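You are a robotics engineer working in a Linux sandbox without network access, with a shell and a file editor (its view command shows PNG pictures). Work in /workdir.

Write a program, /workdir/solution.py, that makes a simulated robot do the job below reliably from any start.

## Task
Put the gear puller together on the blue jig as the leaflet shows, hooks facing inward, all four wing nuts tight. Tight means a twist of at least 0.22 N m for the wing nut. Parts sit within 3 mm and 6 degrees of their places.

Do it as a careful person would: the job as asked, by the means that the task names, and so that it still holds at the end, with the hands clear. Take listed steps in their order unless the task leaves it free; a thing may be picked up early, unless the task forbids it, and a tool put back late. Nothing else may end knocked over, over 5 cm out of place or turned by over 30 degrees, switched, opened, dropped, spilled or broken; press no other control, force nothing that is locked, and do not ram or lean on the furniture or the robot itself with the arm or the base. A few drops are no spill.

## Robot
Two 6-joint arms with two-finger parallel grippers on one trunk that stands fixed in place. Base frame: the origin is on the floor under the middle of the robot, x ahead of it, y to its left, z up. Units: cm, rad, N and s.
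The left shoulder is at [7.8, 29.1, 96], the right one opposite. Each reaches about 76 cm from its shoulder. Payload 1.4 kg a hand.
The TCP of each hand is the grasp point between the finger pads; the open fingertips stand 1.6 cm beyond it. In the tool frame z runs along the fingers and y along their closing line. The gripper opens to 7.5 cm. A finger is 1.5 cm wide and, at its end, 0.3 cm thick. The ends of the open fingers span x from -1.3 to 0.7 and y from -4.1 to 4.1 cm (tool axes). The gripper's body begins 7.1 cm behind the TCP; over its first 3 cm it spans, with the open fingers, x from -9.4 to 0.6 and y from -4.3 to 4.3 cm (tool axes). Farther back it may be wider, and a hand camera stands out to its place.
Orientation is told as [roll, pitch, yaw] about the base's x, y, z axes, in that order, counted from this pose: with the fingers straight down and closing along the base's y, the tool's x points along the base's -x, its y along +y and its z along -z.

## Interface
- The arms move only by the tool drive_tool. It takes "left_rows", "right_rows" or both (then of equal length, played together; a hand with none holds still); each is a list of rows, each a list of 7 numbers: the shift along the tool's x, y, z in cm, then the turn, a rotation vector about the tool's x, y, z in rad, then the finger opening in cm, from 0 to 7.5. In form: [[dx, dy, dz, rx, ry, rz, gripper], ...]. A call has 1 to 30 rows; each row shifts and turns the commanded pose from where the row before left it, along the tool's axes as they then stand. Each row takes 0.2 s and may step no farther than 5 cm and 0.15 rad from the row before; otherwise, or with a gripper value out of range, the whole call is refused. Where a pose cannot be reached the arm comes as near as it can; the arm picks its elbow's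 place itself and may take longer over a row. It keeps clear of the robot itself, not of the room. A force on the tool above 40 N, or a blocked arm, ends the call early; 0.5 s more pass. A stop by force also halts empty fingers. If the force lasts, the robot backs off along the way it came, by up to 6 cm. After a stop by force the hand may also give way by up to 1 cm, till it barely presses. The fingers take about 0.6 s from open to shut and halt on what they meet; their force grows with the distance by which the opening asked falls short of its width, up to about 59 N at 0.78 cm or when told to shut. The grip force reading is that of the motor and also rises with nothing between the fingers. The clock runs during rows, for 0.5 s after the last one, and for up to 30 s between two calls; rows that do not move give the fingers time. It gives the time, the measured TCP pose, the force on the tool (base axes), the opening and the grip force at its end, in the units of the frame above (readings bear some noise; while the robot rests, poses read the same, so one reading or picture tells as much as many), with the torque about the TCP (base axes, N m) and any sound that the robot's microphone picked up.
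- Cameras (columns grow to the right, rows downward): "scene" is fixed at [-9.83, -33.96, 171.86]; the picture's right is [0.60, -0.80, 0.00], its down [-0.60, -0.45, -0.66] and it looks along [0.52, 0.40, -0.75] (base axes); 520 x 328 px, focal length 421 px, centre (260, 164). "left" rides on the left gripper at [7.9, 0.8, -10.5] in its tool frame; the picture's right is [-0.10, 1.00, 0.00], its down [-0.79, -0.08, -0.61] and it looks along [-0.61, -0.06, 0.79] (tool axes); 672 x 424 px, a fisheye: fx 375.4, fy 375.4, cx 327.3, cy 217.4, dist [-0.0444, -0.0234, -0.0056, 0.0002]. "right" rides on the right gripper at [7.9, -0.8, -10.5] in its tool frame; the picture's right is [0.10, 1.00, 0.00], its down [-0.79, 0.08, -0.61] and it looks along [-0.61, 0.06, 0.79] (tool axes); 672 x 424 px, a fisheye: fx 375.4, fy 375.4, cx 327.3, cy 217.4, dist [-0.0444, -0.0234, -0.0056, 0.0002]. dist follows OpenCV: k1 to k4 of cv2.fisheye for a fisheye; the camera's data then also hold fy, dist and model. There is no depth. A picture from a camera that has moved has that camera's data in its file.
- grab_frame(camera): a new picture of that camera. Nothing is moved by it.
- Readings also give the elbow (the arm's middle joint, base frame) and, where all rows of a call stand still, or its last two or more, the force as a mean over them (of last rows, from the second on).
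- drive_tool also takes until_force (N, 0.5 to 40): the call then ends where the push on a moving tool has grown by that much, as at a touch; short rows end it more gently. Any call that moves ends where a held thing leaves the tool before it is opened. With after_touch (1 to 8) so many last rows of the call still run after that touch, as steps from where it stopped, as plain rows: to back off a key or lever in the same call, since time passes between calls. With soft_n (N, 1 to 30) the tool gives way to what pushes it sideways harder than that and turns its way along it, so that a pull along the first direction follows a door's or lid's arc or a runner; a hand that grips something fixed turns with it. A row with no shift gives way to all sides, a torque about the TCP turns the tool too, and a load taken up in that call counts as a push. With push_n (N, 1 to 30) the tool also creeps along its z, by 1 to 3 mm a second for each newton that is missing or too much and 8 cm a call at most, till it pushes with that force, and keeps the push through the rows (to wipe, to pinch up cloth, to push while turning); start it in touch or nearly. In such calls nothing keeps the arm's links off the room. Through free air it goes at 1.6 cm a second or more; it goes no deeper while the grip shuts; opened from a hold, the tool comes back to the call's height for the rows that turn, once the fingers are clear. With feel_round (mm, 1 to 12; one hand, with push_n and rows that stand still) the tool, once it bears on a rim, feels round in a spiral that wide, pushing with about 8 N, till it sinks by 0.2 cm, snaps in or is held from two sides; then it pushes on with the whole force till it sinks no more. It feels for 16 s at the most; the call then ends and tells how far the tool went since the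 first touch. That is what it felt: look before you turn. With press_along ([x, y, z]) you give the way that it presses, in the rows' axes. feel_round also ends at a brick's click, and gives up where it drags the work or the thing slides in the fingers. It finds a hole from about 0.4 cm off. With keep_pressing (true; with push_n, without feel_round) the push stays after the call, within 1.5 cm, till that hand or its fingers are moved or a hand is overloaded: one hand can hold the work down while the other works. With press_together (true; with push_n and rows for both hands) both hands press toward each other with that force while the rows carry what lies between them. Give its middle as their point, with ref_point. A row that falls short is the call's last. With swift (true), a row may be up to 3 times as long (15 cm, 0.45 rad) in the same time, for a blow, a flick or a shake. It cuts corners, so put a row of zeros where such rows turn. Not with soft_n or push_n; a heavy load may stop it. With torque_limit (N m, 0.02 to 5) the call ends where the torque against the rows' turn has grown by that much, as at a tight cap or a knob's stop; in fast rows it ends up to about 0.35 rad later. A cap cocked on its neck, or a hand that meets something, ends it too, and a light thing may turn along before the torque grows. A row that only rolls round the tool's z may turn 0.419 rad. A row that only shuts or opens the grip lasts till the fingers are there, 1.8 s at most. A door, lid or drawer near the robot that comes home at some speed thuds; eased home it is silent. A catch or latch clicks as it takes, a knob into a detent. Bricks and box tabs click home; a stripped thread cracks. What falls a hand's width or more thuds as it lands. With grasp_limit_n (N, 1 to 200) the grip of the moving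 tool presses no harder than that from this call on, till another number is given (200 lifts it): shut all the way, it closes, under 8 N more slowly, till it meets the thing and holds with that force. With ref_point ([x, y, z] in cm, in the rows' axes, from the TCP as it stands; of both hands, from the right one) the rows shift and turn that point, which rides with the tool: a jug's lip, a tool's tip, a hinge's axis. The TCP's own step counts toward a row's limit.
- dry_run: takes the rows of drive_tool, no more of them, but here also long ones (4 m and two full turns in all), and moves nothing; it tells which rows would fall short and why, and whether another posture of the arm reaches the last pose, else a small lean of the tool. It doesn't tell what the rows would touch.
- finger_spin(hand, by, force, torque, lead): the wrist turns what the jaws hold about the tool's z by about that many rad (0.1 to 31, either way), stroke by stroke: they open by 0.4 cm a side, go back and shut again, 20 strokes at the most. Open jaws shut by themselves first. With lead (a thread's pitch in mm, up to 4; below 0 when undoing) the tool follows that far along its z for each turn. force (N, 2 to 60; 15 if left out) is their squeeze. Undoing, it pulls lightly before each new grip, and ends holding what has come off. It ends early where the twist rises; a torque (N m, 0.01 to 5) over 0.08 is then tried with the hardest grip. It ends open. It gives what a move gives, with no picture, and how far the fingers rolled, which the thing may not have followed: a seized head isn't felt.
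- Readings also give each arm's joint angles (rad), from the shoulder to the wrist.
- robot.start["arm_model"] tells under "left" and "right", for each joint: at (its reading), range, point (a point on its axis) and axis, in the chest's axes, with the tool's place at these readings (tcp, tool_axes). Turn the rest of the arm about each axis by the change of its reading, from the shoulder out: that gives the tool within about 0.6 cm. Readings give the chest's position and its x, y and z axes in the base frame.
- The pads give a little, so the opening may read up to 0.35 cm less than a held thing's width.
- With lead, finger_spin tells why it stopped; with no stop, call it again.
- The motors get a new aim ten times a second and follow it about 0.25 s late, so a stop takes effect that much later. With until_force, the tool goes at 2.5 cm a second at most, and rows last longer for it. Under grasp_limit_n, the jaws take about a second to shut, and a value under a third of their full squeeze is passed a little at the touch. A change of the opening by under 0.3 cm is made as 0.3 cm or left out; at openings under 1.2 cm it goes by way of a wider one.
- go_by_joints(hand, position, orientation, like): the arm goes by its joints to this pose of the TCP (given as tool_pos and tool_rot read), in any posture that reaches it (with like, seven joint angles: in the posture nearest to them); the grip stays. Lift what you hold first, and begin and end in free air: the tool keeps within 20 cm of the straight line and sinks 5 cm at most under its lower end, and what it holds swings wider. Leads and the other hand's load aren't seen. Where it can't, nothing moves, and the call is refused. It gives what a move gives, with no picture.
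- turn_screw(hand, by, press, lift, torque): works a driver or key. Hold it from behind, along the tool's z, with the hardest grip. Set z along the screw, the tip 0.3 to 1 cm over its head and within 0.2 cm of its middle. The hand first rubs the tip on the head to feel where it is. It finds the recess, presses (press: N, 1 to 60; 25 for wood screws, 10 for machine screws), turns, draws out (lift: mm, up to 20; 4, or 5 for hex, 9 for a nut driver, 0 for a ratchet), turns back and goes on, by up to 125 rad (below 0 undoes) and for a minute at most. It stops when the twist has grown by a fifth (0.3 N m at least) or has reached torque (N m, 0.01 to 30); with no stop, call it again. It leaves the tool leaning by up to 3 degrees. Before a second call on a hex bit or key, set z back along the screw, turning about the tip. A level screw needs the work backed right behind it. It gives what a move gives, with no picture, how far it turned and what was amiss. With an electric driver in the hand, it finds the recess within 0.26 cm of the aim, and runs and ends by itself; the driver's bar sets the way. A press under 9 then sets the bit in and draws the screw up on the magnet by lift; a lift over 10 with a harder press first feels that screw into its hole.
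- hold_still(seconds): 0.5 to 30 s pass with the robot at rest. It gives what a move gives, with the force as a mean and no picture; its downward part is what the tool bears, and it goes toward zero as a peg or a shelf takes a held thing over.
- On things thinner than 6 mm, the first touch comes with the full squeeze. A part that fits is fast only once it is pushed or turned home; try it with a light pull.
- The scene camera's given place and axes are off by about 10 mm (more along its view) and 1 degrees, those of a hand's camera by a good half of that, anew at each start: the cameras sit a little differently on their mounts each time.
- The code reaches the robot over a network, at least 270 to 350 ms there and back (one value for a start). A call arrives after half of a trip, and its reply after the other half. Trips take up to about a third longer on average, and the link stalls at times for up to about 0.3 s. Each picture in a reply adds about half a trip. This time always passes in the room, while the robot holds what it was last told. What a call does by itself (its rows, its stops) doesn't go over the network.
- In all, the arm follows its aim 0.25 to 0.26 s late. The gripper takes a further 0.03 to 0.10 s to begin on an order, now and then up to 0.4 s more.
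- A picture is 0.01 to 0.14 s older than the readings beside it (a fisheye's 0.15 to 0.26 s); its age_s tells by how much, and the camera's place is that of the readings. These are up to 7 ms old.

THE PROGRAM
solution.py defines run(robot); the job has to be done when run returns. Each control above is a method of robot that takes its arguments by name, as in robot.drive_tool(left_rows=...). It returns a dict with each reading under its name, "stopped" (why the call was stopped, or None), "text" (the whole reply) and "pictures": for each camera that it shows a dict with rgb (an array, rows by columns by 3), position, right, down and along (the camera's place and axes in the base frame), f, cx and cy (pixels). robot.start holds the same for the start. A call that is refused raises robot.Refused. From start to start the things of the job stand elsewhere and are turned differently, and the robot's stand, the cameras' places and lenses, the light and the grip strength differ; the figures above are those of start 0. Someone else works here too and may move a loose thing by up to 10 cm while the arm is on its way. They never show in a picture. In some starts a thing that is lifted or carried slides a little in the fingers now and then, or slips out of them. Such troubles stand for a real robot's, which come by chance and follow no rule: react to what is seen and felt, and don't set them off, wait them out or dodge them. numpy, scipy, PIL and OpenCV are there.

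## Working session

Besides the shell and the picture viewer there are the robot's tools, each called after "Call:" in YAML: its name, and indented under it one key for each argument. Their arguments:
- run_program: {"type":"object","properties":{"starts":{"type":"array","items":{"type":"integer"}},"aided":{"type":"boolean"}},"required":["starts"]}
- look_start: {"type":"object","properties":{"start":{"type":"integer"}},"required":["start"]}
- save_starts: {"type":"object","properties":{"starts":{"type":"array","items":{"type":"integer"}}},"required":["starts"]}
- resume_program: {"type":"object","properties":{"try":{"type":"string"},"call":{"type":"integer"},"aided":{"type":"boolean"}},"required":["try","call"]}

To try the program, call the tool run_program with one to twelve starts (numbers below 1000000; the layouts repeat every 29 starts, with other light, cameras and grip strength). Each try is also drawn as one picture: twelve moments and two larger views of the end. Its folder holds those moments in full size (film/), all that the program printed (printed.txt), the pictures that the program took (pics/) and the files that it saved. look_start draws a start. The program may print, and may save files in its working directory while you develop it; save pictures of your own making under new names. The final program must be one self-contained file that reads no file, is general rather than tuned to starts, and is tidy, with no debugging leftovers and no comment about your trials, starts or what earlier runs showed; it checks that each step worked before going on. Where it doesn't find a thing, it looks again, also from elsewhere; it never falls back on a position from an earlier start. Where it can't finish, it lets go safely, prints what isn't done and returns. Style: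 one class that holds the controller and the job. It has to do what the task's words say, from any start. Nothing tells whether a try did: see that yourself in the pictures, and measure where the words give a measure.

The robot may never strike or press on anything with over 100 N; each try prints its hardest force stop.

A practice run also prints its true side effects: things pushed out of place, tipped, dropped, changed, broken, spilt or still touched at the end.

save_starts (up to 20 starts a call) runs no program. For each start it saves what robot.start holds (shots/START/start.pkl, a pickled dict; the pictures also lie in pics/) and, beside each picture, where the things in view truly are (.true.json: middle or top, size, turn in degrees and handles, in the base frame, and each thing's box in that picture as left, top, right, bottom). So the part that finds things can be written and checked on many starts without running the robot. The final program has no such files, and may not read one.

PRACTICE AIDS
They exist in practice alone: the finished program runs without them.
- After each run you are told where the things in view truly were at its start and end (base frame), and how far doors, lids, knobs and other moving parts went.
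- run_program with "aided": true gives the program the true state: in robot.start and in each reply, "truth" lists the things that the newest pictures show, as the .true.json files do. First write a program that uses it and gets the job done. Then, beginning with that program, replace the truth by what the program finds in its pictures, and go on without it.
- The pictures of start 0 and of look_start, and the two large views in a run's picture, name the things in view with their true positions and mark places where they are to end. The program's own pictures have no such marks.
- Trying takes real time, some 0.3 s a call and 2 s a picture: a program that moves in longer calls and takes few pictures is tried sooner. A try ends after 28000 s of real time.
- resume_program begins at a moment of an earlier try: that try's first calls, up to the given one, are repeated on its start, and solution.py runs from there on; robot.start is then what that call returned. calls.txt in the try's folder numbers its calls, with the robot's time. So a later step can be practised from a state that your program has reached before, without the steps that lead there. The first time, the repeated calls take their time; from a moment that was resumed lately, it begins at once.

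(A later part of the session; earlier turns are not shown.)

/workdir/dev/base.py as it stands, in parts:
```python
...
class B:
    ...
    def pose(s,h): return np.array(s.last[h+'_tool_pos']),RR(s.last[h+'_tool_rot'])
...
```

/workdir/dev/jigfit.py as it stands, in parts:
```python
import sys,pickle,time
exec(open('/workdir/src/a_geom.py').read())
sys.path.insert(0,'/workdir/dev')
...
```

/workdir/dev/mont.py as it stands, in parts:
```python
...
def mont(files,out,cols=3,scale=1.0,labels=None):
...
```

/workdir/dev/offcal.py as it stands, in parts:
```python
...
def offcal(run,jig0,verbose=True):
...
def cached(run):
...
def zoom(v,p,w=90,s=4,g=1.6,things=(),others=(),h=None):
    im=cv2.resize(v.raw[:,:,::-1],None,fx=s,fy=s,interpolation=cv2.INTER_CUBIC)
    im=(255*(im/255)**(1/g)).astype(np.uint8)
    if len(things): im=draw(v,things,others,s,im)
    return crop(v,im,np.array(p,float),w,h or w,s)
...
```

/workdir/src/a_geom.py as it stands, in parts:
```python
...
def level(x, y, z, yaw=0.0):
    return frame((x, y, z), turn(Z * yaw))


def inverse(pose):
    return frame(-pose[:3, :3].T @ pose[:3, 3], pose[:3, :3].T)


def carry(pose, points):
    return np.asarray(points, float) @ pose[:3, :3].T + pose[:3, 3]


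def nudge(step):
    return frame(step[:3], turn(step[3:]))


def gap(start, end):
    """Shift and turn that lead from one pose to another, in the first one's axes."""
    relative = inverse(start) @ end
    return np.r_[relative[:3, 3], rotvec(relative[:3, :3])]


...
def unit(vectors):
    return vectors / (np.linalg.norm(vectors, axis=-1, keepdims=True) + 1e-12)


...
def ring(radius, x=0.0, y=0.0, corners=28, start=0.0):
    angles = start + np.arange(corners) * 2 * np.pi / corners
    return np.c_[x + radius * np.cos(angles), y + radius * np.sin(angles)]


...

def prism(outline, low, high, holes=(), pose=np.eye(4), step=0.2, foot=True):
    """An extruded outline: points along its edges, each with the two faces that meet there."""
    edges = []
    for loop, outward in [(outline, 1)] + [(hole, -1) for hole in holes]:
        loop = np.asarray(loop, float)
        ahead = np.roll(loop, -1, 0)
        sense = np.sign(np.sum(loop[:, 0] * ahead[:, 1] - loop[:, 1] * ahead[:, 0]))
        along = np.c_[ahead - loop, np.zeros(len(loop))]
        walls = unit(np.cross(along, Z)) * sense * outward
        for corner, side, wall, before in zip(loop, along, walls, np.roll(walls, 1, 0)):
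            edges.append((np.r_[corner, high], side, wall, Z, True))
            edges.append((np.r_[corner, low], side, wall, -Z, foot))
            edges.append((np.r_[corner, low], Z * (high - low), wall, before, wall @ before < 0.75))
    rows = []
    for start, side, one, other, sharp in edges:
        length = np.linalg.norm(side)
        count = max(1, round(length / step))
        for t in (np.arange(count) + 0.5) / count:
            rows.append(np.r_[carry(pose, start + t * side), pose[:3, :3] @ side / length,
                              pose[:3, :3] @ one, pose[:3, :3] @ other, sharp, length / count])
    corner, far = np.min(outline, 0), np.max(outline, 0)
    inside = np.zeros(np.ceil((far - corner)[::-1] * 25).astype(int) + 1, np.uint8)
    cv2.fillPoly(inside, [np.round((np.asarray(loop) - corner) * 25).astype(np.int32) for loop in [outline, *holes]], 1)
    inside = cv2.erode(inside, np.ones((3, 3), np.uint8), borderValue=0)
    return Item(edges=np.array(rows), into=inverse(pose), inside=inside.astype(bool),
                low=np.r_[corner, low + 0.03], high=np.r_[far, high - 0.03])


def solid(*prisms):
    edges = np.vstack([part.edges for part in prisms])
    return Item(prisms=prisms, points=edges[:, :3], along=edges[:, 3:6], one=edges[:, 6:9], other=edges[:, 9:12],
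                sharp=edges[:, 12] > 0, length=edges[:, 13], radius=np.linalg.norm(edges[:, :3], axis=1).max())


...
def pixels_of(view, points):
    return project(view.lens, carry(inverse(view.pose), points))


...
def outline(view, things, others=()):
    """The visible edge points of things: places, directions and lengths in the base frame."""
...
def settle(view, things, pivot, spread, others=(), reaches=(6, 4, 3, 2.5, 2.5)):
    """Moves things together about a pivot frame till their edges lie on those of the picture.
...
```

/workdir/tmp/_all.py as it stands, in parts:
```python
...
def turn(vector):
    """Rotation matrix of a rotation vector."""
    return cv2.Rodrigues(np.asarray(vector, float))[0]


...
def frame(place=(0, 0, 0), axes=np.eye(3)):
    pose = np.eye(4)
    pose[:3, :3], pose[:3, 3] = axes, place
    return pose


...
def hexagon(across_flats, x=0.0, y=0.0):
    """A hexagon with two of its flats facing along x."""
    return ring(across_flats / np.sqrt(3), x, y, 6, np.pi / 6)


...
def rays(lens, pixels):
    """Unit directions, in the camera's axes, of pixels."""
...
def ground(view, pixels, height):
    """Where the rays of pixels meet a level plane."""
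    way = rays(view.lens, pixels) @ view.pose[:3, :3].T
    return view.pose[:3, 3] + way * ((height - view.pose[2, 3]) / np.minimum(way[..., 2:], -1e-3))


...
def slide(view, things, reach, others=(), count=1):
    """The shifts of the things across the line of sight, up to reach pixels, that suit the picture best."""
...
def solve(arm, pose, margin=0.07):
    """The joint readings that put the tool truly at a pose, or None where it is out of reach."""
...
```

View /workdir/tmp/b.png

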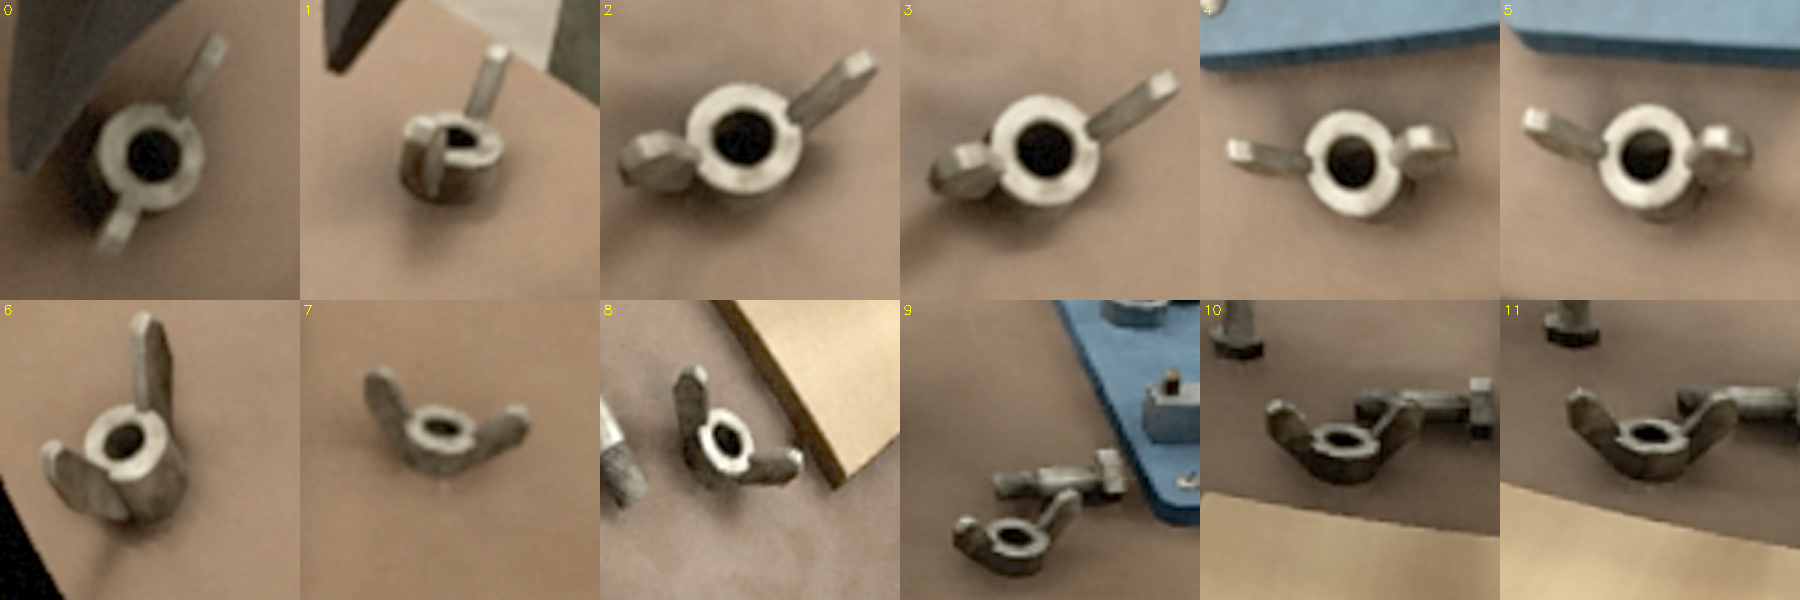

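View /workdir/tmp/a.png

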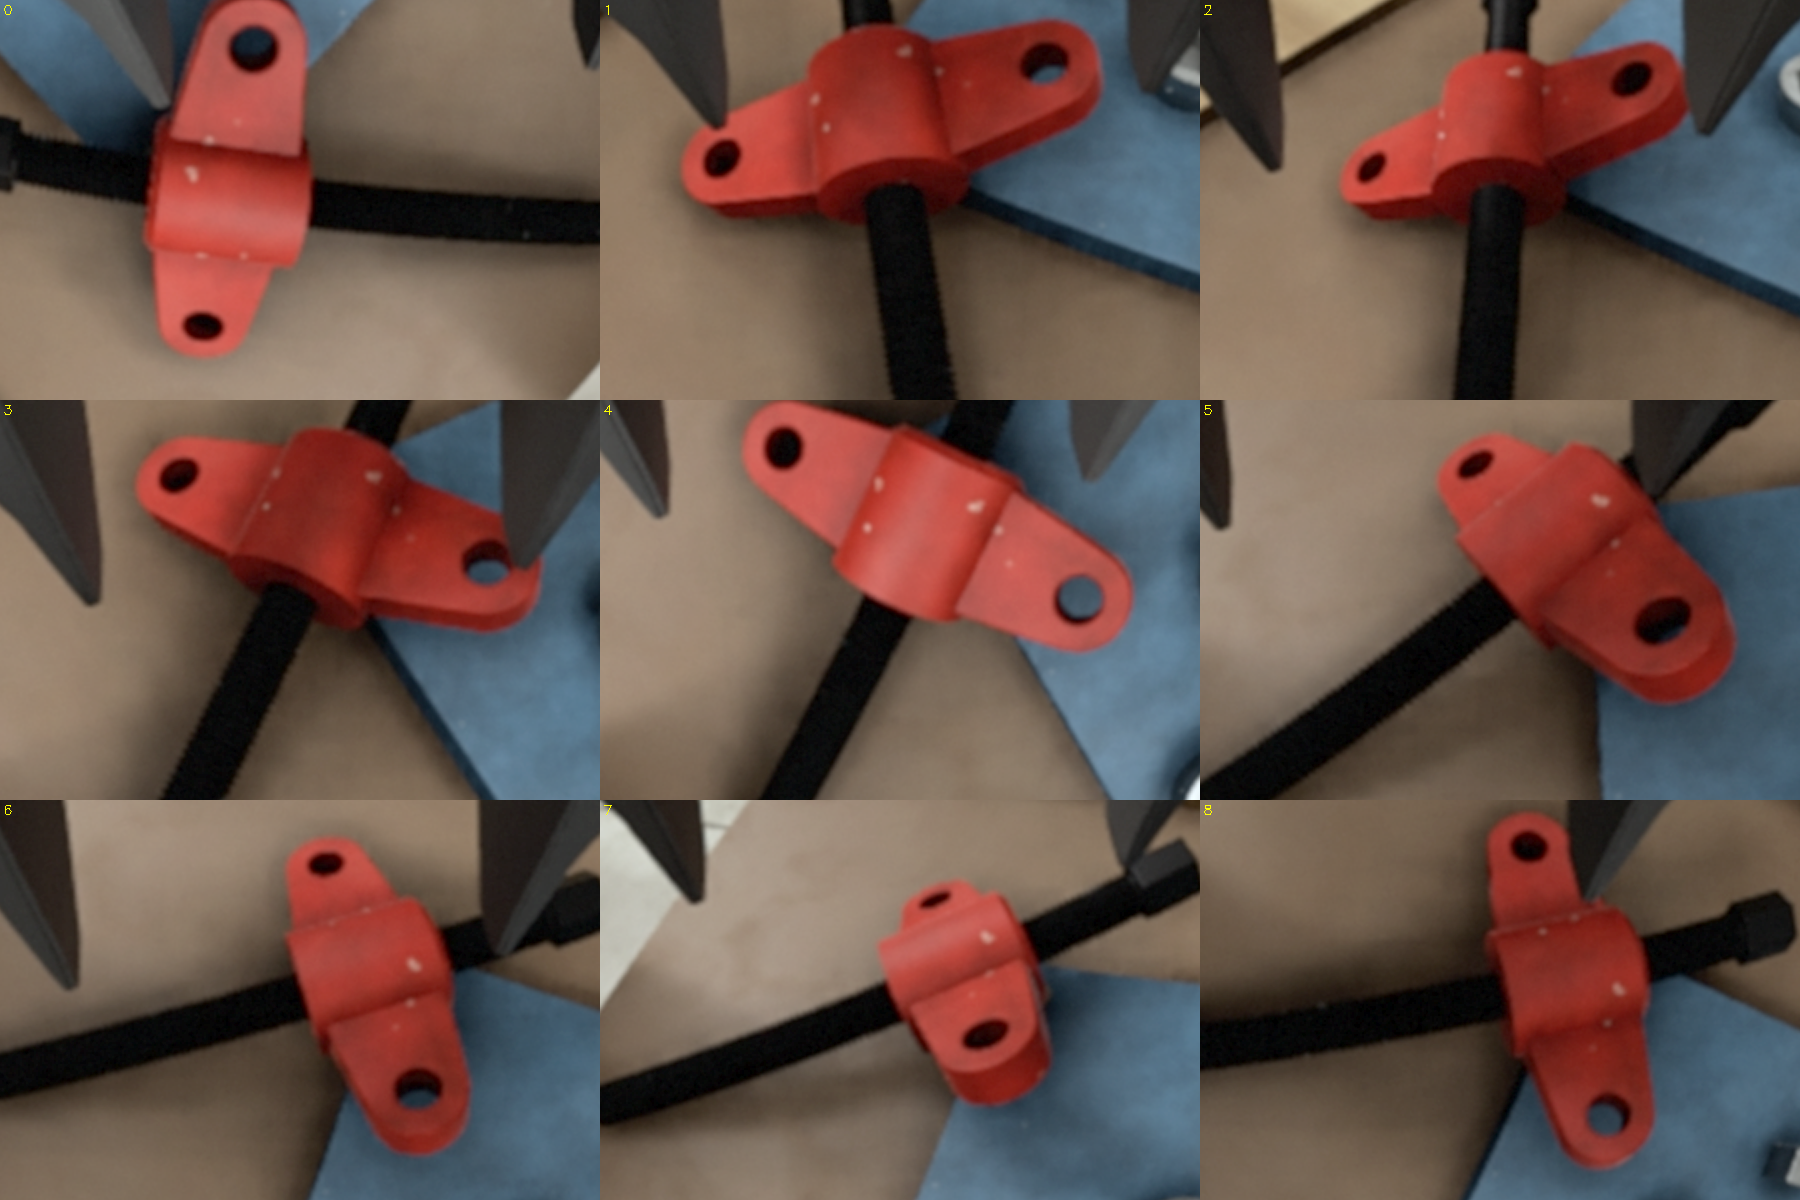

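```bash
cd /workdir; python3 - <<'E'
s=open('src/a_geom.py').read()
old=s[s.index("def prism("):s.index("    rows = []\n    for start, side")]
new='''def prism(outline, low, high, holes=(), pose=np.eye(4), step=0.2, foot=True, top=True, taper=1.0):
    """An extruded outline: points along its edges, each with the two faces that meet there."""
    edges = []
    for loop, outward, scale in [(outline, 1, taper)] + [(hole, -1, 1.0) for hole in holes]:
        under = np.c_[loop, np.full(len(loop), low)]
        over = np.c_[np.multiply(loop, scale), np.full(len(loop), high)]
        along, rising = np.roll(under, -1, 0) - under, over - under
        walls = unit(np.cross(along, rising)) * np.sign(np.cross(under, along)[:, 2].sum()) * outward
        for corner, side, up, wall, before in zip(under, along, rising, walls, np.roll(walls, 1, 0)):
            edges.append((corner + up, side * scale, wall, Z, top))
            edges.append((corner, side, wall, -Z, foot))
            edges.append((corner, up, wall, before, wall @ before < 0.75))
'''
s=s.replace(old,new)
s=s.replace('''    corner, far = np.min(outline, 0), np.max(outline, 0)
''','''    outline = np.multiply(outline, min(taper, 1))
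    corner, far = outline.min(0), outline.max(0)
''')
open('src/a_geom.py','w').write(s)
E
cat > dev/fitshape.py <<'E'
exec(open('/workdir/dev/offcal.py').read())
def shapefit(objs,mk,G,keys,iters=8,prior=0.2,nuis=np.r_[[.1]*3,[.004]*3],reach0=10,fixed=None):
    """objs: list of dict(T, views, others, spread)"""
    for it in range(iters):
        S=mk(G); dS=[]
        for k in keys:
            for d in (1e-3,-1e-3,1e-5):
                G2=dict(G);G2[k]+=d;S2=mk(G2)
                if len(S2.points)==len(S.points) and np.abs(S2.points-S.points).max()<0.02: break
            else: print('count',k); S2=S
            dS.append((S2.points-S.points)/d)
        nk=len(keys); n=nk+6*len(objs); H=np.zeros((n,n));g=np.zeros(n);ms=[]
        r=max(2.5,reach0*0.7**it)
        for oi,o in enumerate(objs):
            o['fits']=[]
            for v in o['views']:
                f=settle(v,[(S,o['T'])],v.pose,nuis,o.get('others',()),reaches=(r,r*0.8,max(2.5,r*0.6))); ms.append(f.match); T=f.motion@o['T']; o['fits'].append(T)
                if f.match<0.1: continue
                k=f.seen.owner[:,1];P=S.points[k];at=pixels_of(v,carry(T,P))
                dv=lambda Q:np.sum((pixels_of(v,Q)-at)*f.normals,1)
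                Jp=np.stack([dv(carry(v.pose@nudge(st)@inverse(v.pose)@T,P))*1e4 for st in np.eye(6)*1e-4],1)*nuis
                Jg=np.zeros((len(k),n))
                for i,d in enumerate(dS): Jg[:,i]=dv(carry(T,P+1e-3*d[k]))*1e3
                Jg[:,nk+6*oi:nk+6*oi+6]=np.stack([dv(carry(T@nudge(st),P))*1e4 for st in np.eye(6)*1e-4],1)
                res=f.miss+Jp@(gap(v.pose,f.motion@v.pose)/nuis)
                w=f.weight; A=np.linalg.inv((Jp.T*w)@Jp+np.eye(6)); Bm=(Jg.T*w)@Jp
                H+=(Jg.T*w)@Jg-Bm@A@Bm.T; g+=(Jg.T*w)@res-Bm@A@((Jp.T*w)@res)
        sp=np.concatenate([[prior]*nk if it>1 else [1e-4]*nk]+[o.get('spread',[.5,.5,.3,.1,.1,.2]) for o in objs])
        d=np.linalg.solve(H+np.diag(1/sp**2),g)
        for k,x in zip(keys,d): G[k]+=x*1.2
        for oi,o in enumerate(objs): o['T']=o['T']@nudge(d[nk+6*oi:nk+6*oi+6])
    print(np.round(ms,2),'\n',{k:round(float(G[k]),3) for k in keys})
    for o in objs: print(o['T'][:3,3],np.degrees(Rotation.from_matrix(o['T'][:3,:3]).as_euler('xyz')))
    return mk(G)
def showfit(objs,S,w,s,cols,h=None,step=1,centre=(0,0,0)):
    ims=[zoom(v,carry(T,centre),w,s,1.5,[(S,T)],o.get('others',()),h) for o in objs for v,T in list(zip(o['views'],o['fits']))[::step]]
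    mont(ims,'/workdir/tmp/a.png',cols,1)
r=np.radians
E
cat > tmp/t1.py <<'E'
exec(open('/workdir/dev/fitshape.py').read())
j,P,d=cached('008_start4')
pts=[(2.49,-12.67),(2.49,-12.44),(1.07,-12.44),(.71,-11.96),(.71,-3),(1.29,0),(.45,3.4),(.15,3.78),(-.18,3.87),(-.5,3.78),(-.8,3.4),(-1.22,0),(-1.04,-3),(-1.02,-12.33),(-.6,-13.2),(.33,-13.4)]
G={f'{c}{i}':p[k] for i,p in enumerate(pts) for k,c in enumerate('xy')}; G.update(r=.54,h=1.2)
def mk(G,sg=1): return solid(prism(np.array([(-G[f'x{i}']*sg,G[f'y{i}']) for i in range(16)]),0,G['h'],[ring(G['r'])],step=0.25))
T=level(47.2,32.7,75,r(-48+90))@level(4.45,-1,0,r(-90))
objs=[dict(T=T,views=[P[i]['v'] for i in range(32,41)]+[P[i]['v'] for i in (0,1,2,3,4,5,6,7,8,9)],others=[(j.jig.shape,j.jig.pose)],spread=[.5,.5,.01,.001,.001,.1])]
S=shapefit(objs,mk,G,list(G),10)
showfit(objs,S,400,2,2,230,3,(0,-5,0))
E
python3 tmp/t1.py
```

```text
[0.91 0.91 0.88 0.89 0.93 0.92 0.9  0.89 0.89 0.9  0.83 0.93 0.   0.91 0.89 0.86 0.92 0.84 0.92] 
 {'x0': 2.497, 'y0': -12.903, 'x1': 2.566, 'y1': -12.548, 'x2': 1.045, 'y2': -12.445, 'x3': 0.717, 'y3': -11.907, 'x4': 0.7, 'y4': -3.196, 'x5': 1.31, 'y5': 0.058, 'x6': 0.319, 'y6': 3.474, 'x7': 0.077, 'y7': 3.796, 'x8': -0.221, 'y8': 3.896, 'x9': -0.635, 'y9': 3.835, 'x10': -0.968, 'y10': 3.482, 'x11': -1.283, 'y11': 0.04, 'x12': -1.07, 'y12': -3.046, 'x13': -1.039, 'y13': -12.408, 'x14': -0.63, 'y14': -13.29, 'x15': 0.249, 'y15': -13.589, 'r': 0.546, 'h': 1.127}
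[51.3   34.942 75.042] [ -0.016  -0.139 -47.895]
```

View /workdir/tmp/a.png

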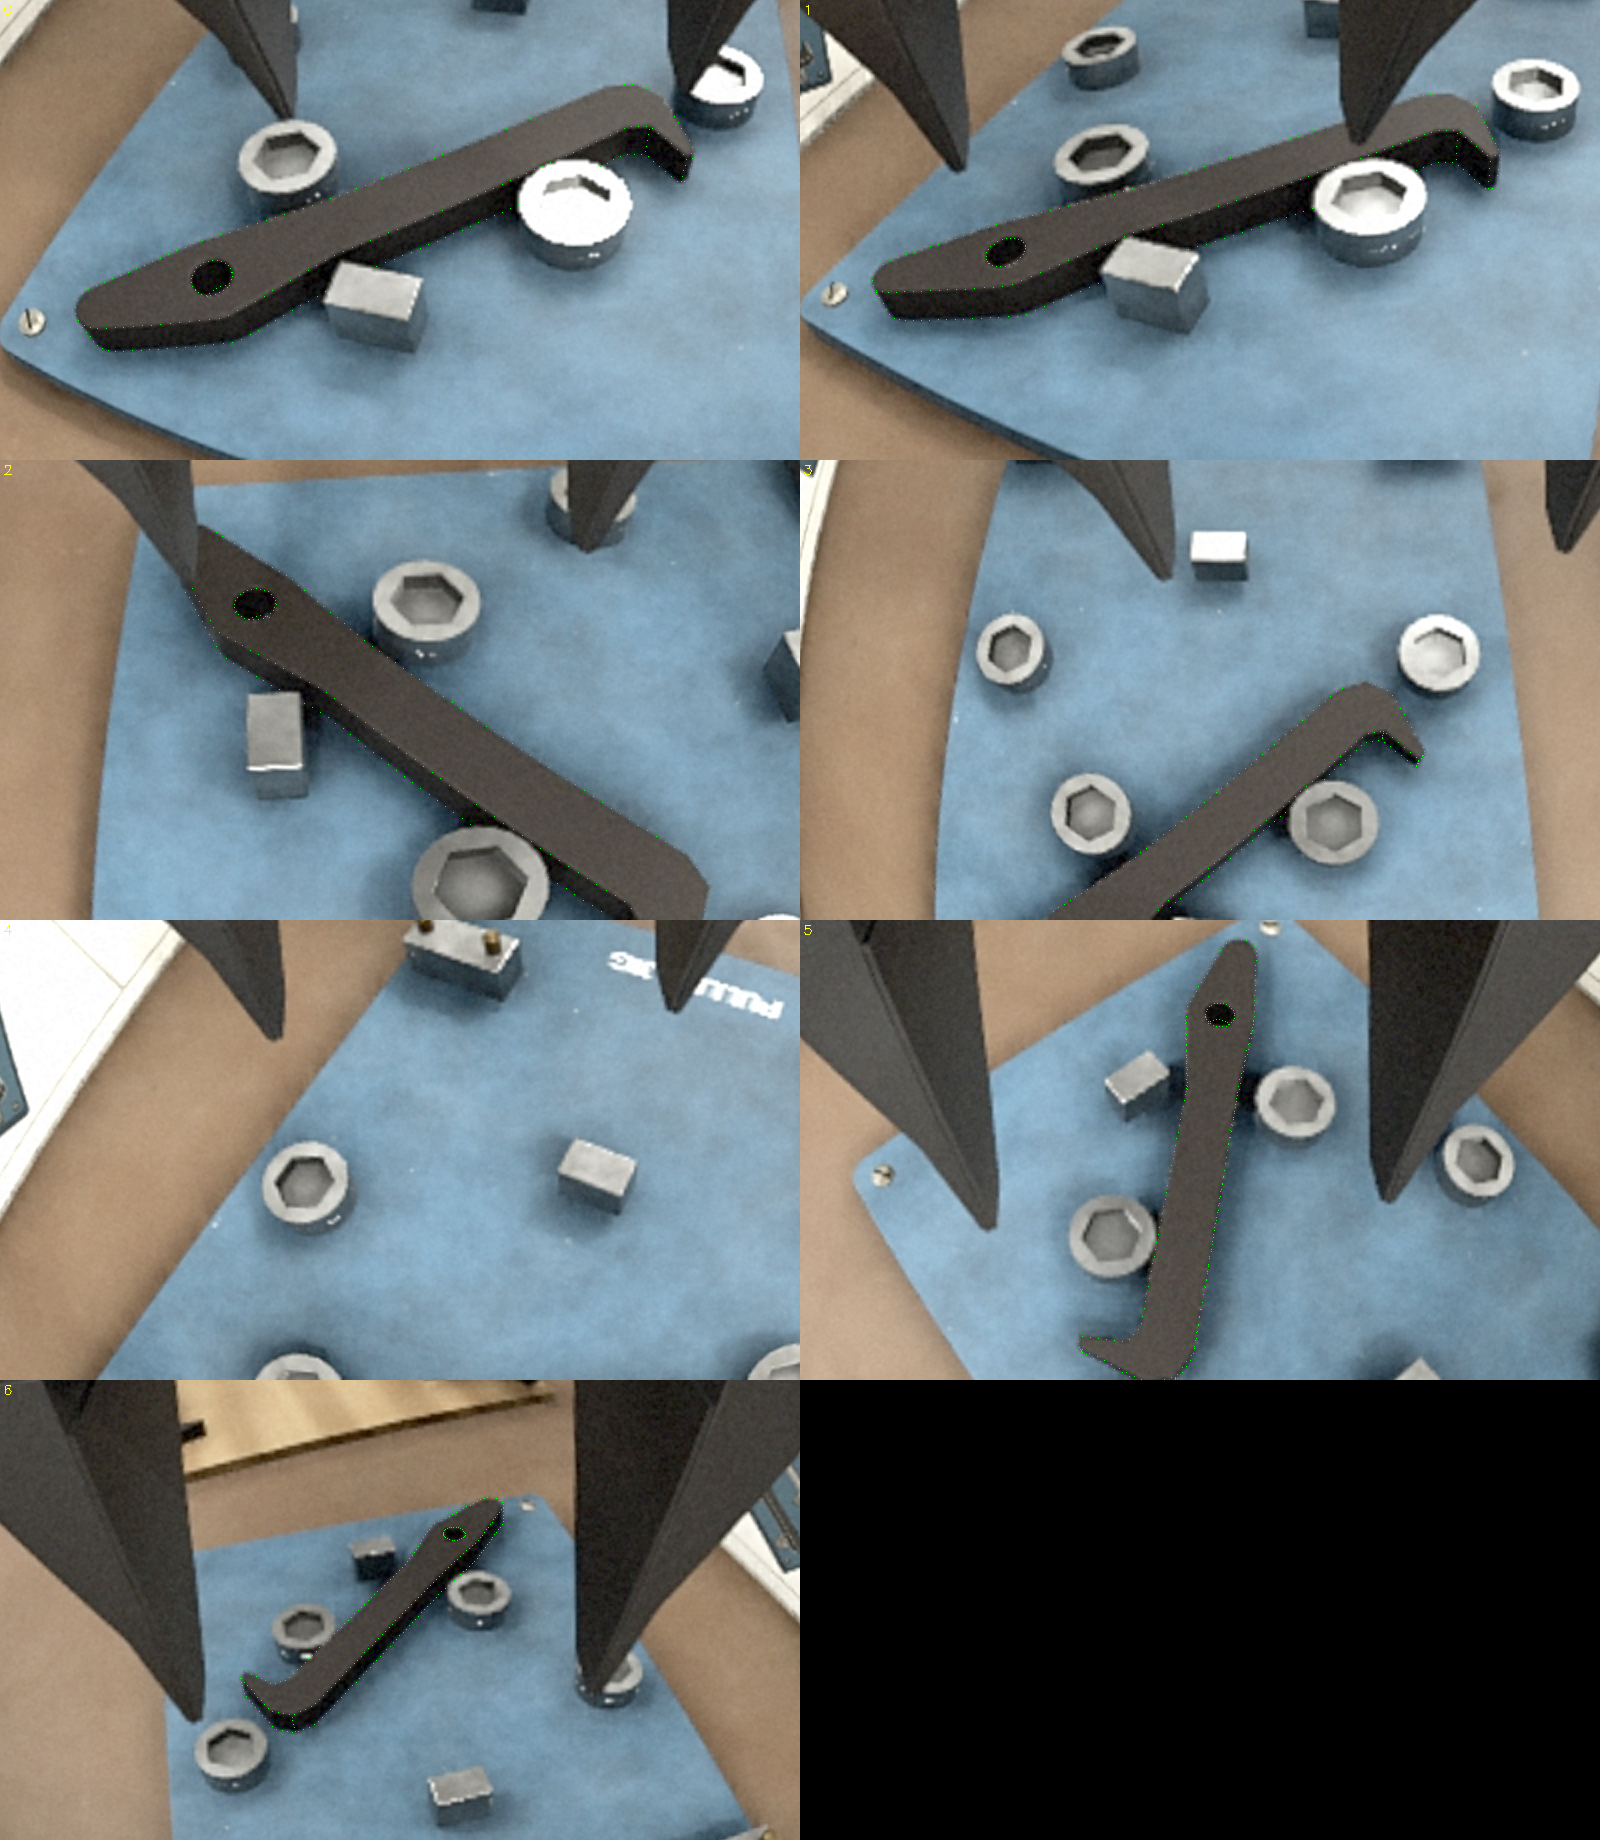

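```bash
cd /workdir; cat > tmp/t1.py <<'E'
exec(open('/workdir/dev/fitshape.py').read())
ALONG=frame(axes=turn(-X*np.pi/2))  # prism z -> +y
G=dict(R=1.65,y0=-1.5,y1=2.0,er=1.2,wy0=-1.3,wy1=1.9,wx=1.5,r=.54,t=.6,sr=.7,tip=-12,cone=-11.2,h0=6,h1=8,af=1.6,hy=0.0)
def mk(G):
    ears=[]
    for s in (1,-1):
        a=np.linspace(-1.5,1.3,12)
        o=np.vstack([[G['wx'],G['wy0']],np.c_[4+G['er']*np.cos(a),G['er']*np.sin(a)],[G['wx'],G['wy1']]])*(s,1)
        ears.append(prism(o,-G['t'],G['t'],[ring(G['r'],4*s)]))
    return solid(*ears,prism(ring(G['R']),G['y0'],G['y1'],pose=ALONG),prism(ring(G['sr'],corners=16),G['cone'],G['h0'],pose=ALONG,step=.4),
      prism(ring(G['sr']*.1,corners=16),G['tip'],G['cone'],pose=ALONG,taper=10),prism(hexagon(G['af']),G['h0'],G['h1'],pose=ALONG))
j,P,d=cached('008_start19')
vs=[P[i]['v'] for i in range(14,23)]
# triangulate a few points
def tri(obs):
    A=np.zeros((3,3));b=np.zeros(3)
    for v,u in obs:
        w=v.pose[:3,:3]@rays(v.lens,u);M=np.eye(3)-np.outer(w,w);A+=M;b+=M@v.pose[:3,3]
    return np.linalg.solve(A,b)
def px(k,x,y):
    v=vs[k];u=pixels_of(v,np.array((28.4,41.5,76.5)));x0=int(np.clip(u[0]-150,0,372));y0=int(np.clip(u[1]-100,0,224))
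    return v,np.array([x0+(599-x%600)/2,y0+(399-y%400)/2])
h1=tri([px(0,254,48),px(1,1045,63),px(3,487,562),px(4,1080,597),px(6,418,1088),px(8,1608,1114)])
h2=tri([px(0,202,326),px(1,721,158),px(3,179,475),px(4,783,447),px(6,325,863),px(8,1528,845)])
print(h1,h2,np.linalg.norm(h1-h2))
x=unit(h1-h2); y=np.cross(Z,x); y=unit(y); 
m=(h1+h2)/2
if y@(m-np.array([28.4,40.9,76.1]))<0: x=-x;y=-y
T=frame(m-np.cross(x,y)*.6,np.c_[x,y,np.cross(x,y)])@frame(axes=turn(X*0.08))
objs=[dict(T=T,views=vs,spread=[.3,.3,.3,.1,.1,.1])]
S=shapefit(objs,mk,G,[k for k in G if k not in('hy','wx')],14,reach0=14)
showfit(objs,S,420,2,2,260,2,(0,-2,0))
pickle.dump(G,open('tmp/G.pkl','wb'))
E
python3 tmp/t1.py
```

```text
[31.664 39.676 78.693] [27.802 45.993 75.575] 8.033776622396646
[0.68 0.67 0.7  0.66 0.66 0.68 0.66 0.75 0.65] 
 {'R': 1.515, 'y0': -1.556, 'y1': 1.811, 'er': 1.196, 'wy0': -1.576, 'wy1': 1.577, 'r': 0.536, 't': 0.541, 'sr': 0.654, 'tip': -12.428, 'cone': -11.974, 'h0': 5.464, 'h1': 6.959, 'af': 1.613}
[29.928 42.684 76.651] [  9.718 -22.904 -58.669]
```

View /workdir/tmp/a.png

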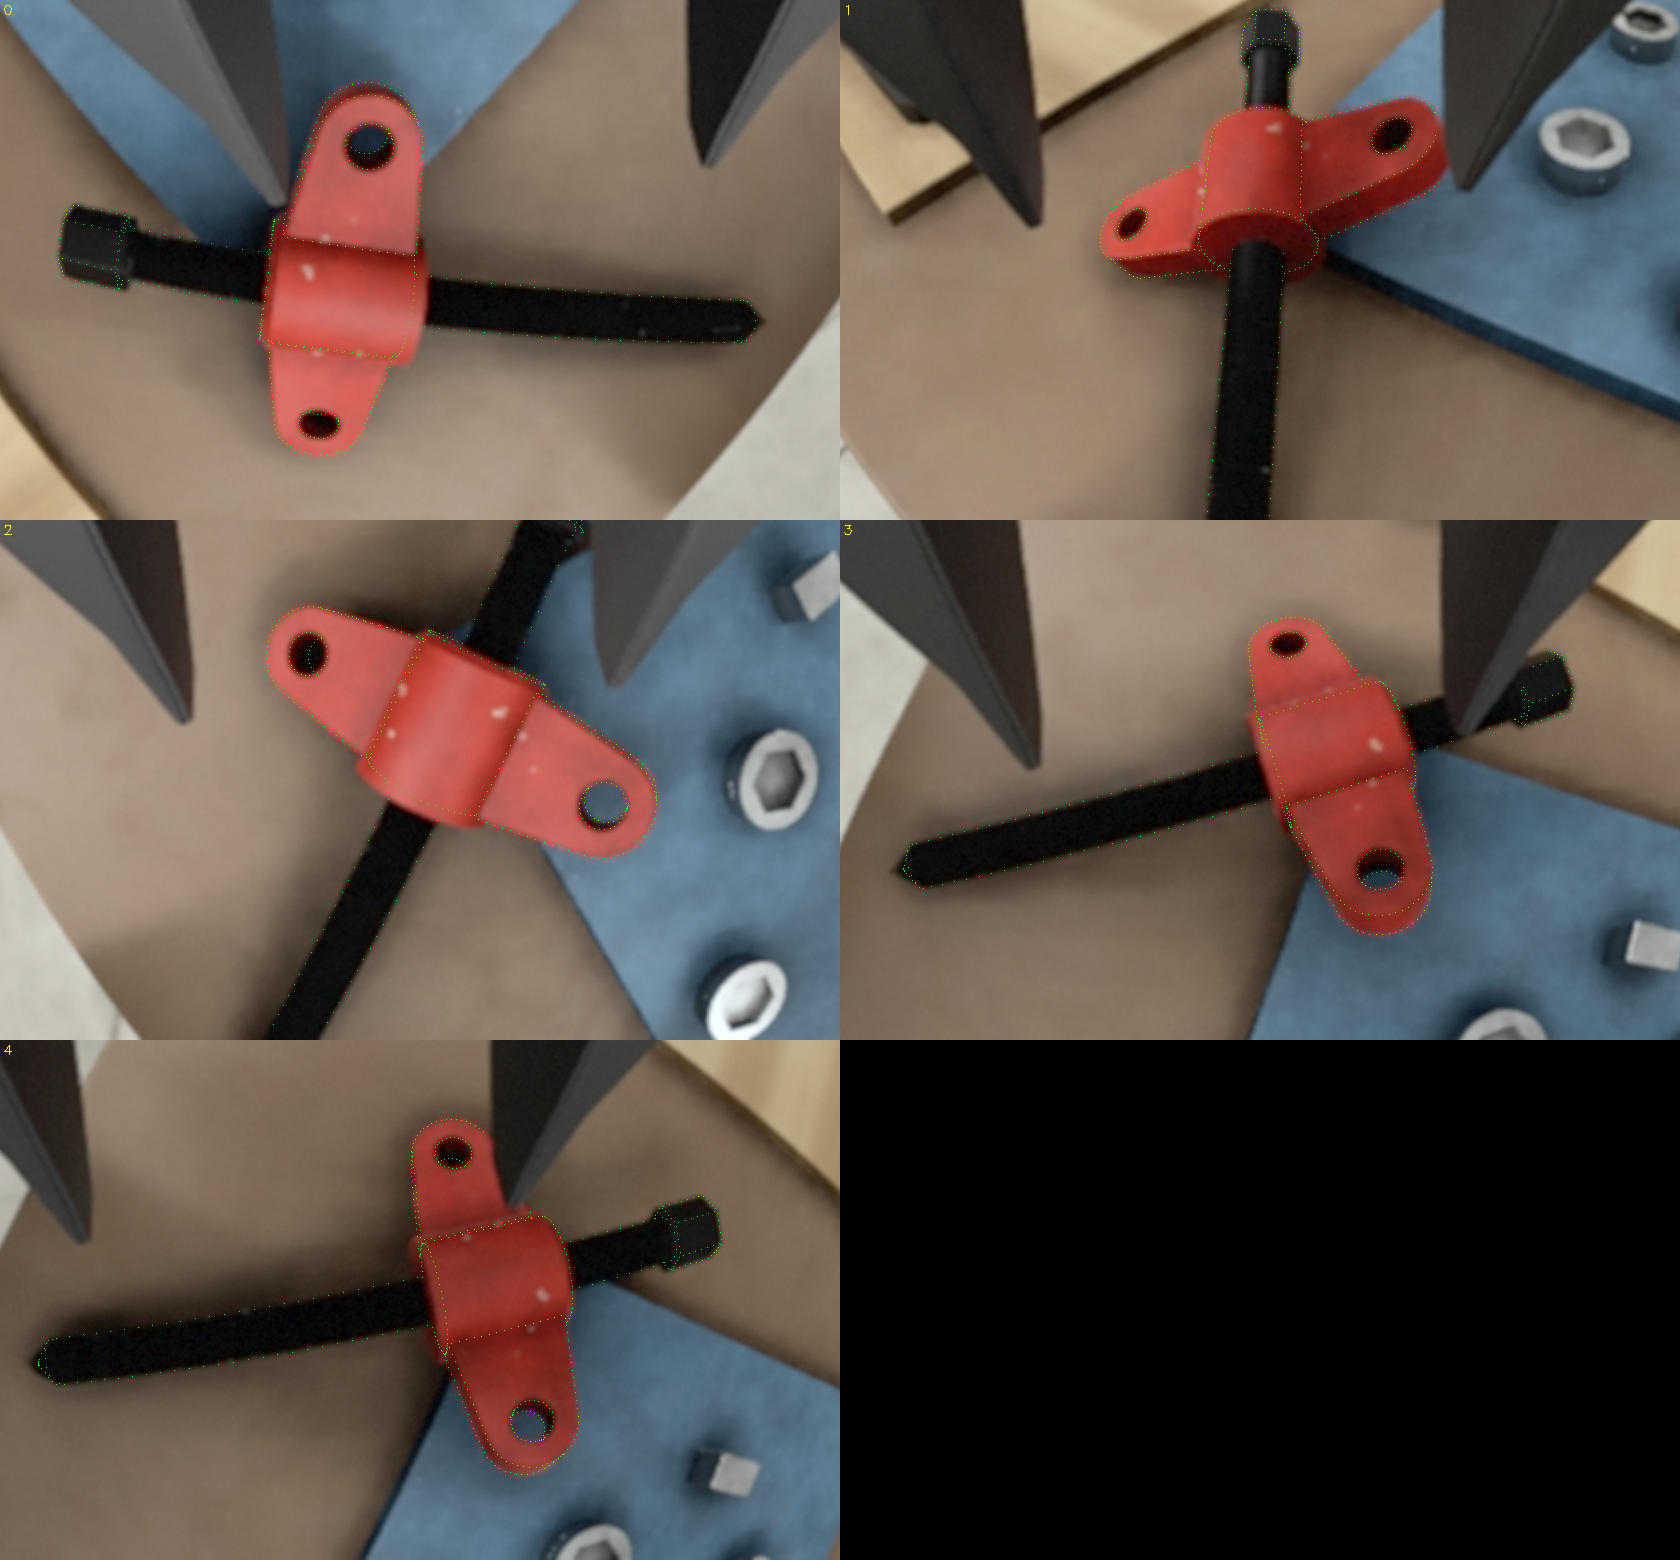

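```bash
cd /workdir; sed -i "s/^G=dict(R=1.65.*/G=dict(R=1.65,y0=-1.85,y1=1.8,er=1.2,wy0=-1.58,wy1=1.58,wx=1.5,r=.54,t=.58,sr=.66,tip=-12.95,cone=-12.1,h0=5.46,h1=7,af=1.61,hy=0.0,tp=0.92)/; s/G\['y1'\],pose=ALONG)/G['y1'],pose=ALONG,taper=G['tp'])/; s/reach0=14/reach0=9/; s/^showfit.*/showfit(objs,S,420,2,2,260,5,(0,-2,0))/" tmp/t1.py; sed -i "s/^objs=\[dict(T=T,views=vs/T=frame([29.928,42.684,76.651],Rotation.from_euler('xyz',r([9.718,-22.904,-58.669])).as_matrix())\n&/" tmp/t1.py; python3 tmp/t1.py; cp tmp/a.png tmp/b.png
cat > tmp/t2.py <<'E'
exec(open('/workdir/dev/fitshape.py').read())
def start(S,T,vs,yaws=(0,)):
    best=None
    for yw in yaws:
        T0=T@level(0,0,0,yw)
        for sc,m in slide(vs[0],[(S,T0)],25,count=2):
            c=(m@T0)[:3,3]; c=ground(vs[0],pixels_of(vs[0],c),T[2,3]); T1=T0.copy();T1[:3,3]=c
            f=settle(vs[0],[(S,T1)],T1,np.array([.3,.3,.1,.01,.01,.2]))
            if best is None or f.match>best[0]: best=(f.match,f.motion@T1)
    return best[1]
j,P,d=cached('009_start5')
# bolt
G=dict(af=1.7,hh=.64,r=.5,r2=.48,th=2.7,top=4.0)
def mk(G): return solid(prism(hexagon(G['af']),0,G['hh'],step=.15),prism(ring(G['r'],corners=20),G['hh'],G['th'],step=.15),prism(ring(G['r2'],corners=20),G['th'],G['top'],foot=False,step=.15))
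objs=[]
for c,idx in (((37,-54),range(10,17)),((51,-22),range(17,24))):
    vs=[P[i]['v'] for i in idx][::-1]
    best=max(((settle(vs[0],[(mk(G),T)],T,np.array([.1,.1,.1,.01,.01,.2])).match,k,T) for k,T in enumerate([start(mk(G),level(c[0]+dx,c[1],74),vs,r([0,20,40])) for dx in (0,)])))
    objs.append(dict(T=best[2],views=vs,spread=[.3,.3,.2,.003,.003,.2]))
objs=objs[1:]
j2,P2,d=cached('009_start13')
vs=[P2[i]['v'] for i in (22,17,18,19,20,21,23,14,30)]
objs.append(dict(T=start(mk(G),level(32,-50,74),vs,r([0,20,40])),views=vs,spread=[.3,.3,.2,.003,.003,.2]))
S=shapefit(objs,mk,G,list(G),10,reach0=6)
ims=[zoom(v,carry(T,(0,0,2)),130,3,1.5,[(S,T)]) for o in objs for v,T in list(zip(o['views'],o['fits']))[::3]]
# nut
SIDE=frame(axes=turn(X*np.pi/2))
pts=[(.85,.1),(1.6,.65),(2.2,1.5),(2.15,2.05),(1.85,2.2),(1.5,2.0),(.75,1.0)]
G={f'{c}{i}':p[k] for i,p in enumerate(pts) for k,c in enumerate('xy')}; G.update(R=.95,tp=.9,h=1.0,r=.46,t=.17)
def mk(G):
    w=np.array([(G[f'x{i}'],G[f'y{i}']) for i in range(7)])
    return solid(prism(ring(G['R']),0,G['h'],[ring(G['r'],corners=20)],taper=G['tp'],step=.15),*[prism(w*(s,1),-G['t'],G['t'],pose=SIDE,step=.15) for s in (1,-1)])
objs=[]
for c,idx in (((28.84,-53.95),(13,10,11,12,14)),((40.34,-21.03),(23,22,21,20)),((51.74,-52.9),(15,12,13,14,16)),((58.6,-20.6),(23,22,19))):
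    vs=[P[i]['v'] for i in idx]
    objs.append(dict(T=start(mk(G),level(*c,74),vs,r(np.arange(0,180,12))),views=vs,spread=[.3,.3,.2,.003,.003,.2]))
j,P,d=cached('008_start4');vs=[P[i]['v'] for i in (10,11,12,13)]
objs.append(dict(T=start(mk(G),level(31,7.4,74),vs,r(np.arange(0,180,12))),views=vs,spread=[.3,.3,.2,.003,.003,.2]))
S=shapefit(objs,mk,G,list(G),14,reach0=6,prior=.1)
ims+=[zoom(v,carry(T,(0,0,1)),130,3,1.5,[(S,T)]) for o in objs for v,T in list(zip(o['views'],o['fits']))[::3]]
mont(ims,'/workdir/tmp/a.png',5,1)
E
python3 tmp/t2.py
```

```text
[31.664 39.676 78.693] [27.802 45.993 75.575] 8.033776622396646
[0.76 0.78 0.78 0.75 0.74 0.74 0.73 0.82 0.72] 
 {'R': 1.695, 'y0': -1.823, 'y1': 1.827, 'er': 1.195, 'wy0': -1.579, 'wy1': 1.575, 'r': 0.535, 't': 0.541, 'sr': 0.655, 'tip': -12.799, 'cone': -11.954, 'h0': 5.251, 'h1': 6.95, 'af': 1.609, 'tp': 0.874}
[29.927 42.682 76.66 ] [  9.746 -22.922 -58.687]
[0.37 0.76 0.74 0.74 0.69 0.7  0.55 0.63 0.69 0.62 0.56 0.57 0.27 0.67 0.32 0.69] 
 {'af': 1.673, 'hh': 0.513, 'r': 0.497, 'r2': 0.501, 'th': 2.557, 'top': 3.896}
[ 51.303 -21.32   74.05 ] [ 0.103 -0.201 14.391]
[ 32.627 -49.699  74.372] [-0.747  0.319 -1.366]
[0.78 0.67 0.74 0.77 0.8  0.8  0.8  0.76 0.76 0.74 0.82 0.76 0.79 0.74 0.72 0.74 0.59 0.85 0.84 0.86 0.87] 
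 {'x0': 0.958, 'y0': 0.008, 'x1': 1.573, 'y1': 0.698, 'x2': 2.093, 'y2': 1.241, 'x3': 2.123, 'y3': 1.813, 'x4': 1.895, 'y4': 2.087, 'x5': 1.521, 'y5': 2.022, 'x6': 0.771, 'y6': 0.972, 'R': 0.94, 'tp': 0.992, 'h': 0.928, 'r': 0.527, 't': 0.177}
[ 28.972 -53.724  74.32 ] [-0.026  0.139 27.908]
[ 40.472 -21.395  74.148] [0.223 0.1   0.373]
[ 51.922 -52.754  74.194] [-0.246  0.022 73.422]
[ 58.6   -19.912  74.207] [ -0.211  -0.134 144.706]
[31.371  8.625 74.242] [-0.13  -0.019 25.418]
```

View /workdir/tmp/a.png

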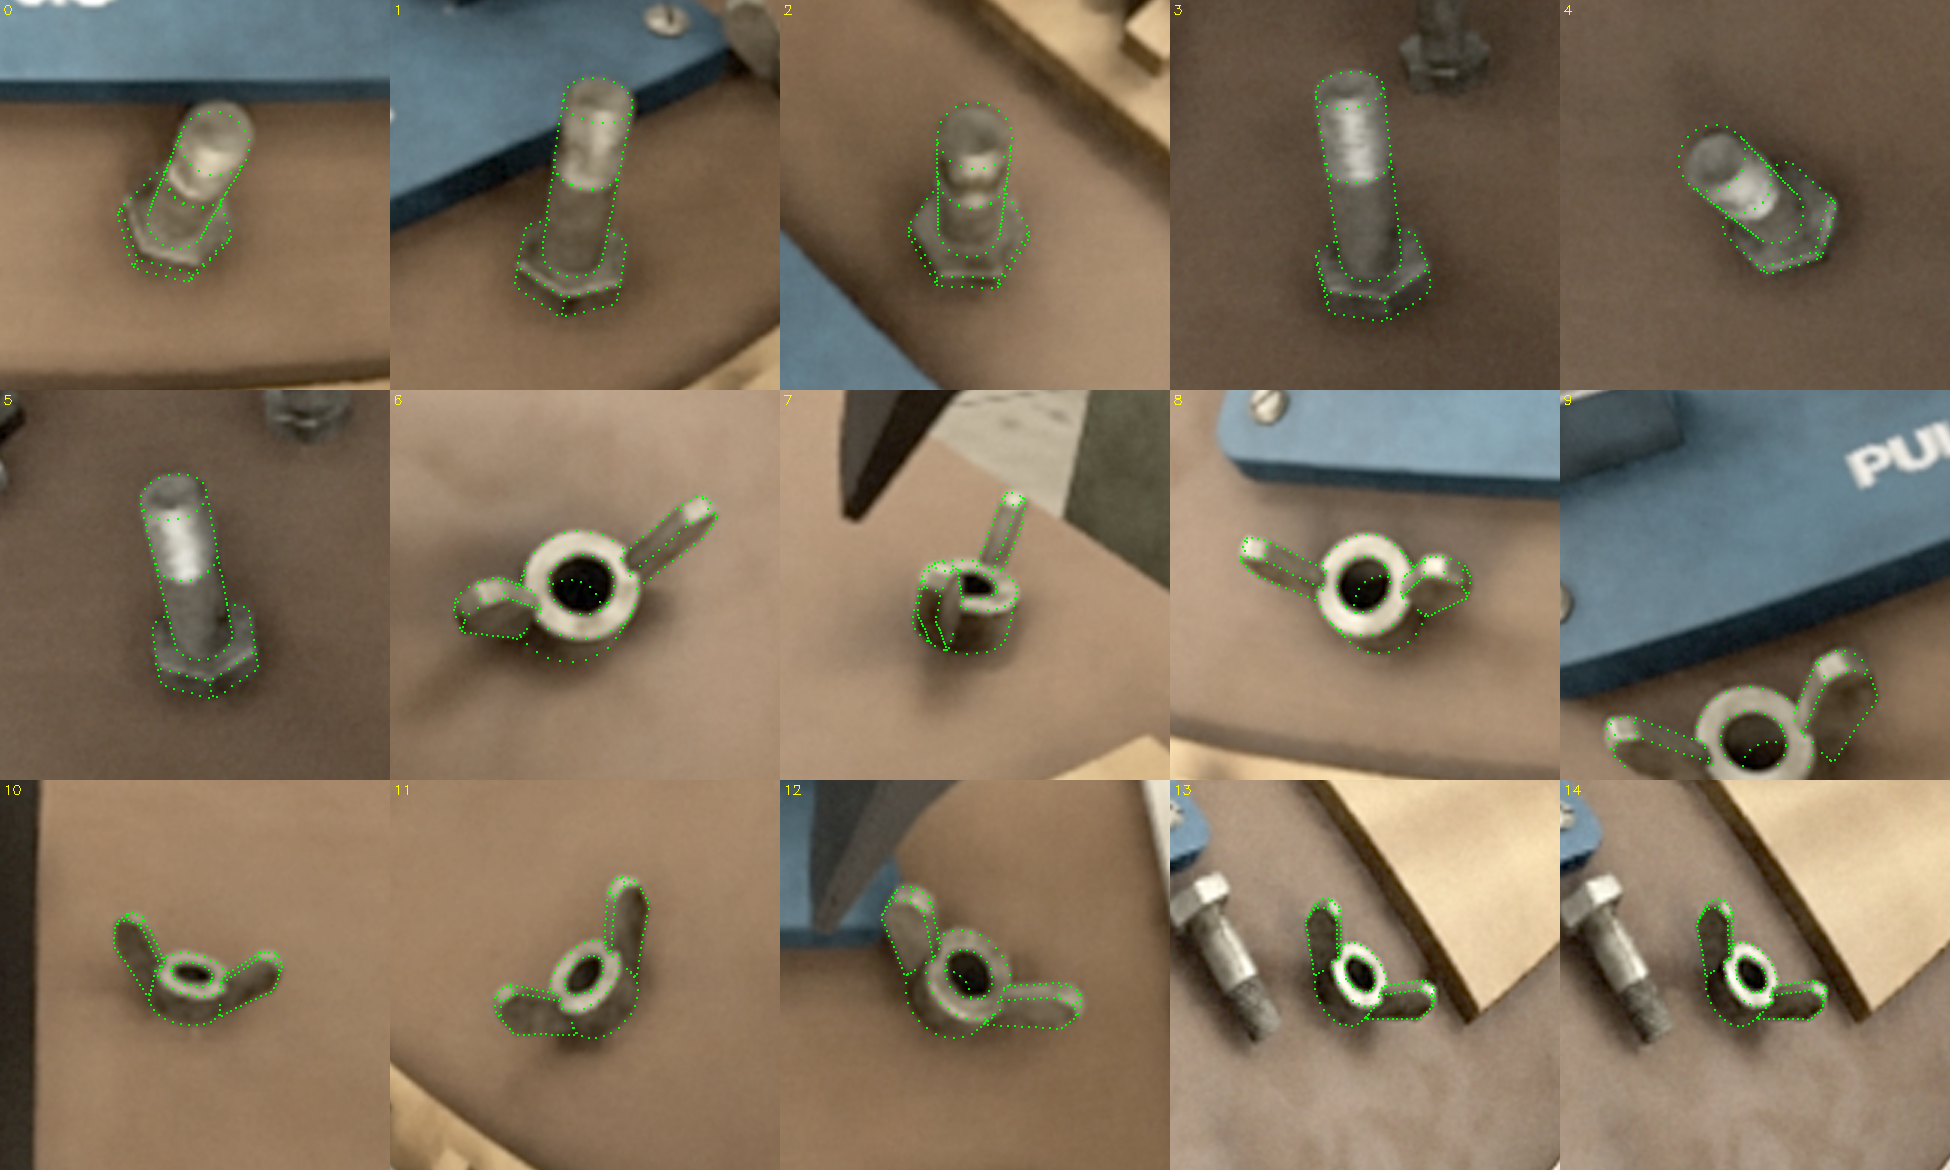

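```bash
cd /workdir; cat > tmp/t1.py <<'E'
exec(open('/workdir/dev/fitshape.py').read())
j,P,d=cached('008_start4')
ims=[]
for i in (10,12):
    im=cv2.rotate(P[i]['v'].raw[:,:,::-1],cv2.ROTATE_180)[0:280,90:590]
    im=cv2.resize(im,None,fx=3,fy=3,interpolation=cv2.INTER_CUBIC); ims.append((255*(im/255)**0.5).astype(np.uint8)); print(P[i]['op'])
mont(ims,'/workdir/tmp/a.png',1,1)
ims=[]
for i,(x,y) in ((51,(290,0)),(52,(270,0)),(53,(260,0)),(54,(280,0)),(56,(280,0))):
    im=cv2.rotate(P[i]['v'].raw[:,:,::-1],cv2.ROTATE_180)[y:y+240,x:x+190]
    im=cv2.resize(im,None,fx=2,fy=2,interpolation=cv2.INTER_CUBIC); ims.append((255*(im/255)**0.45).astype(np.uint8))
mont(ims,'/workdir/tmp/b.png',5,1)
E
python3 tmp/t1.py
```

```text
7.49
2.5
```

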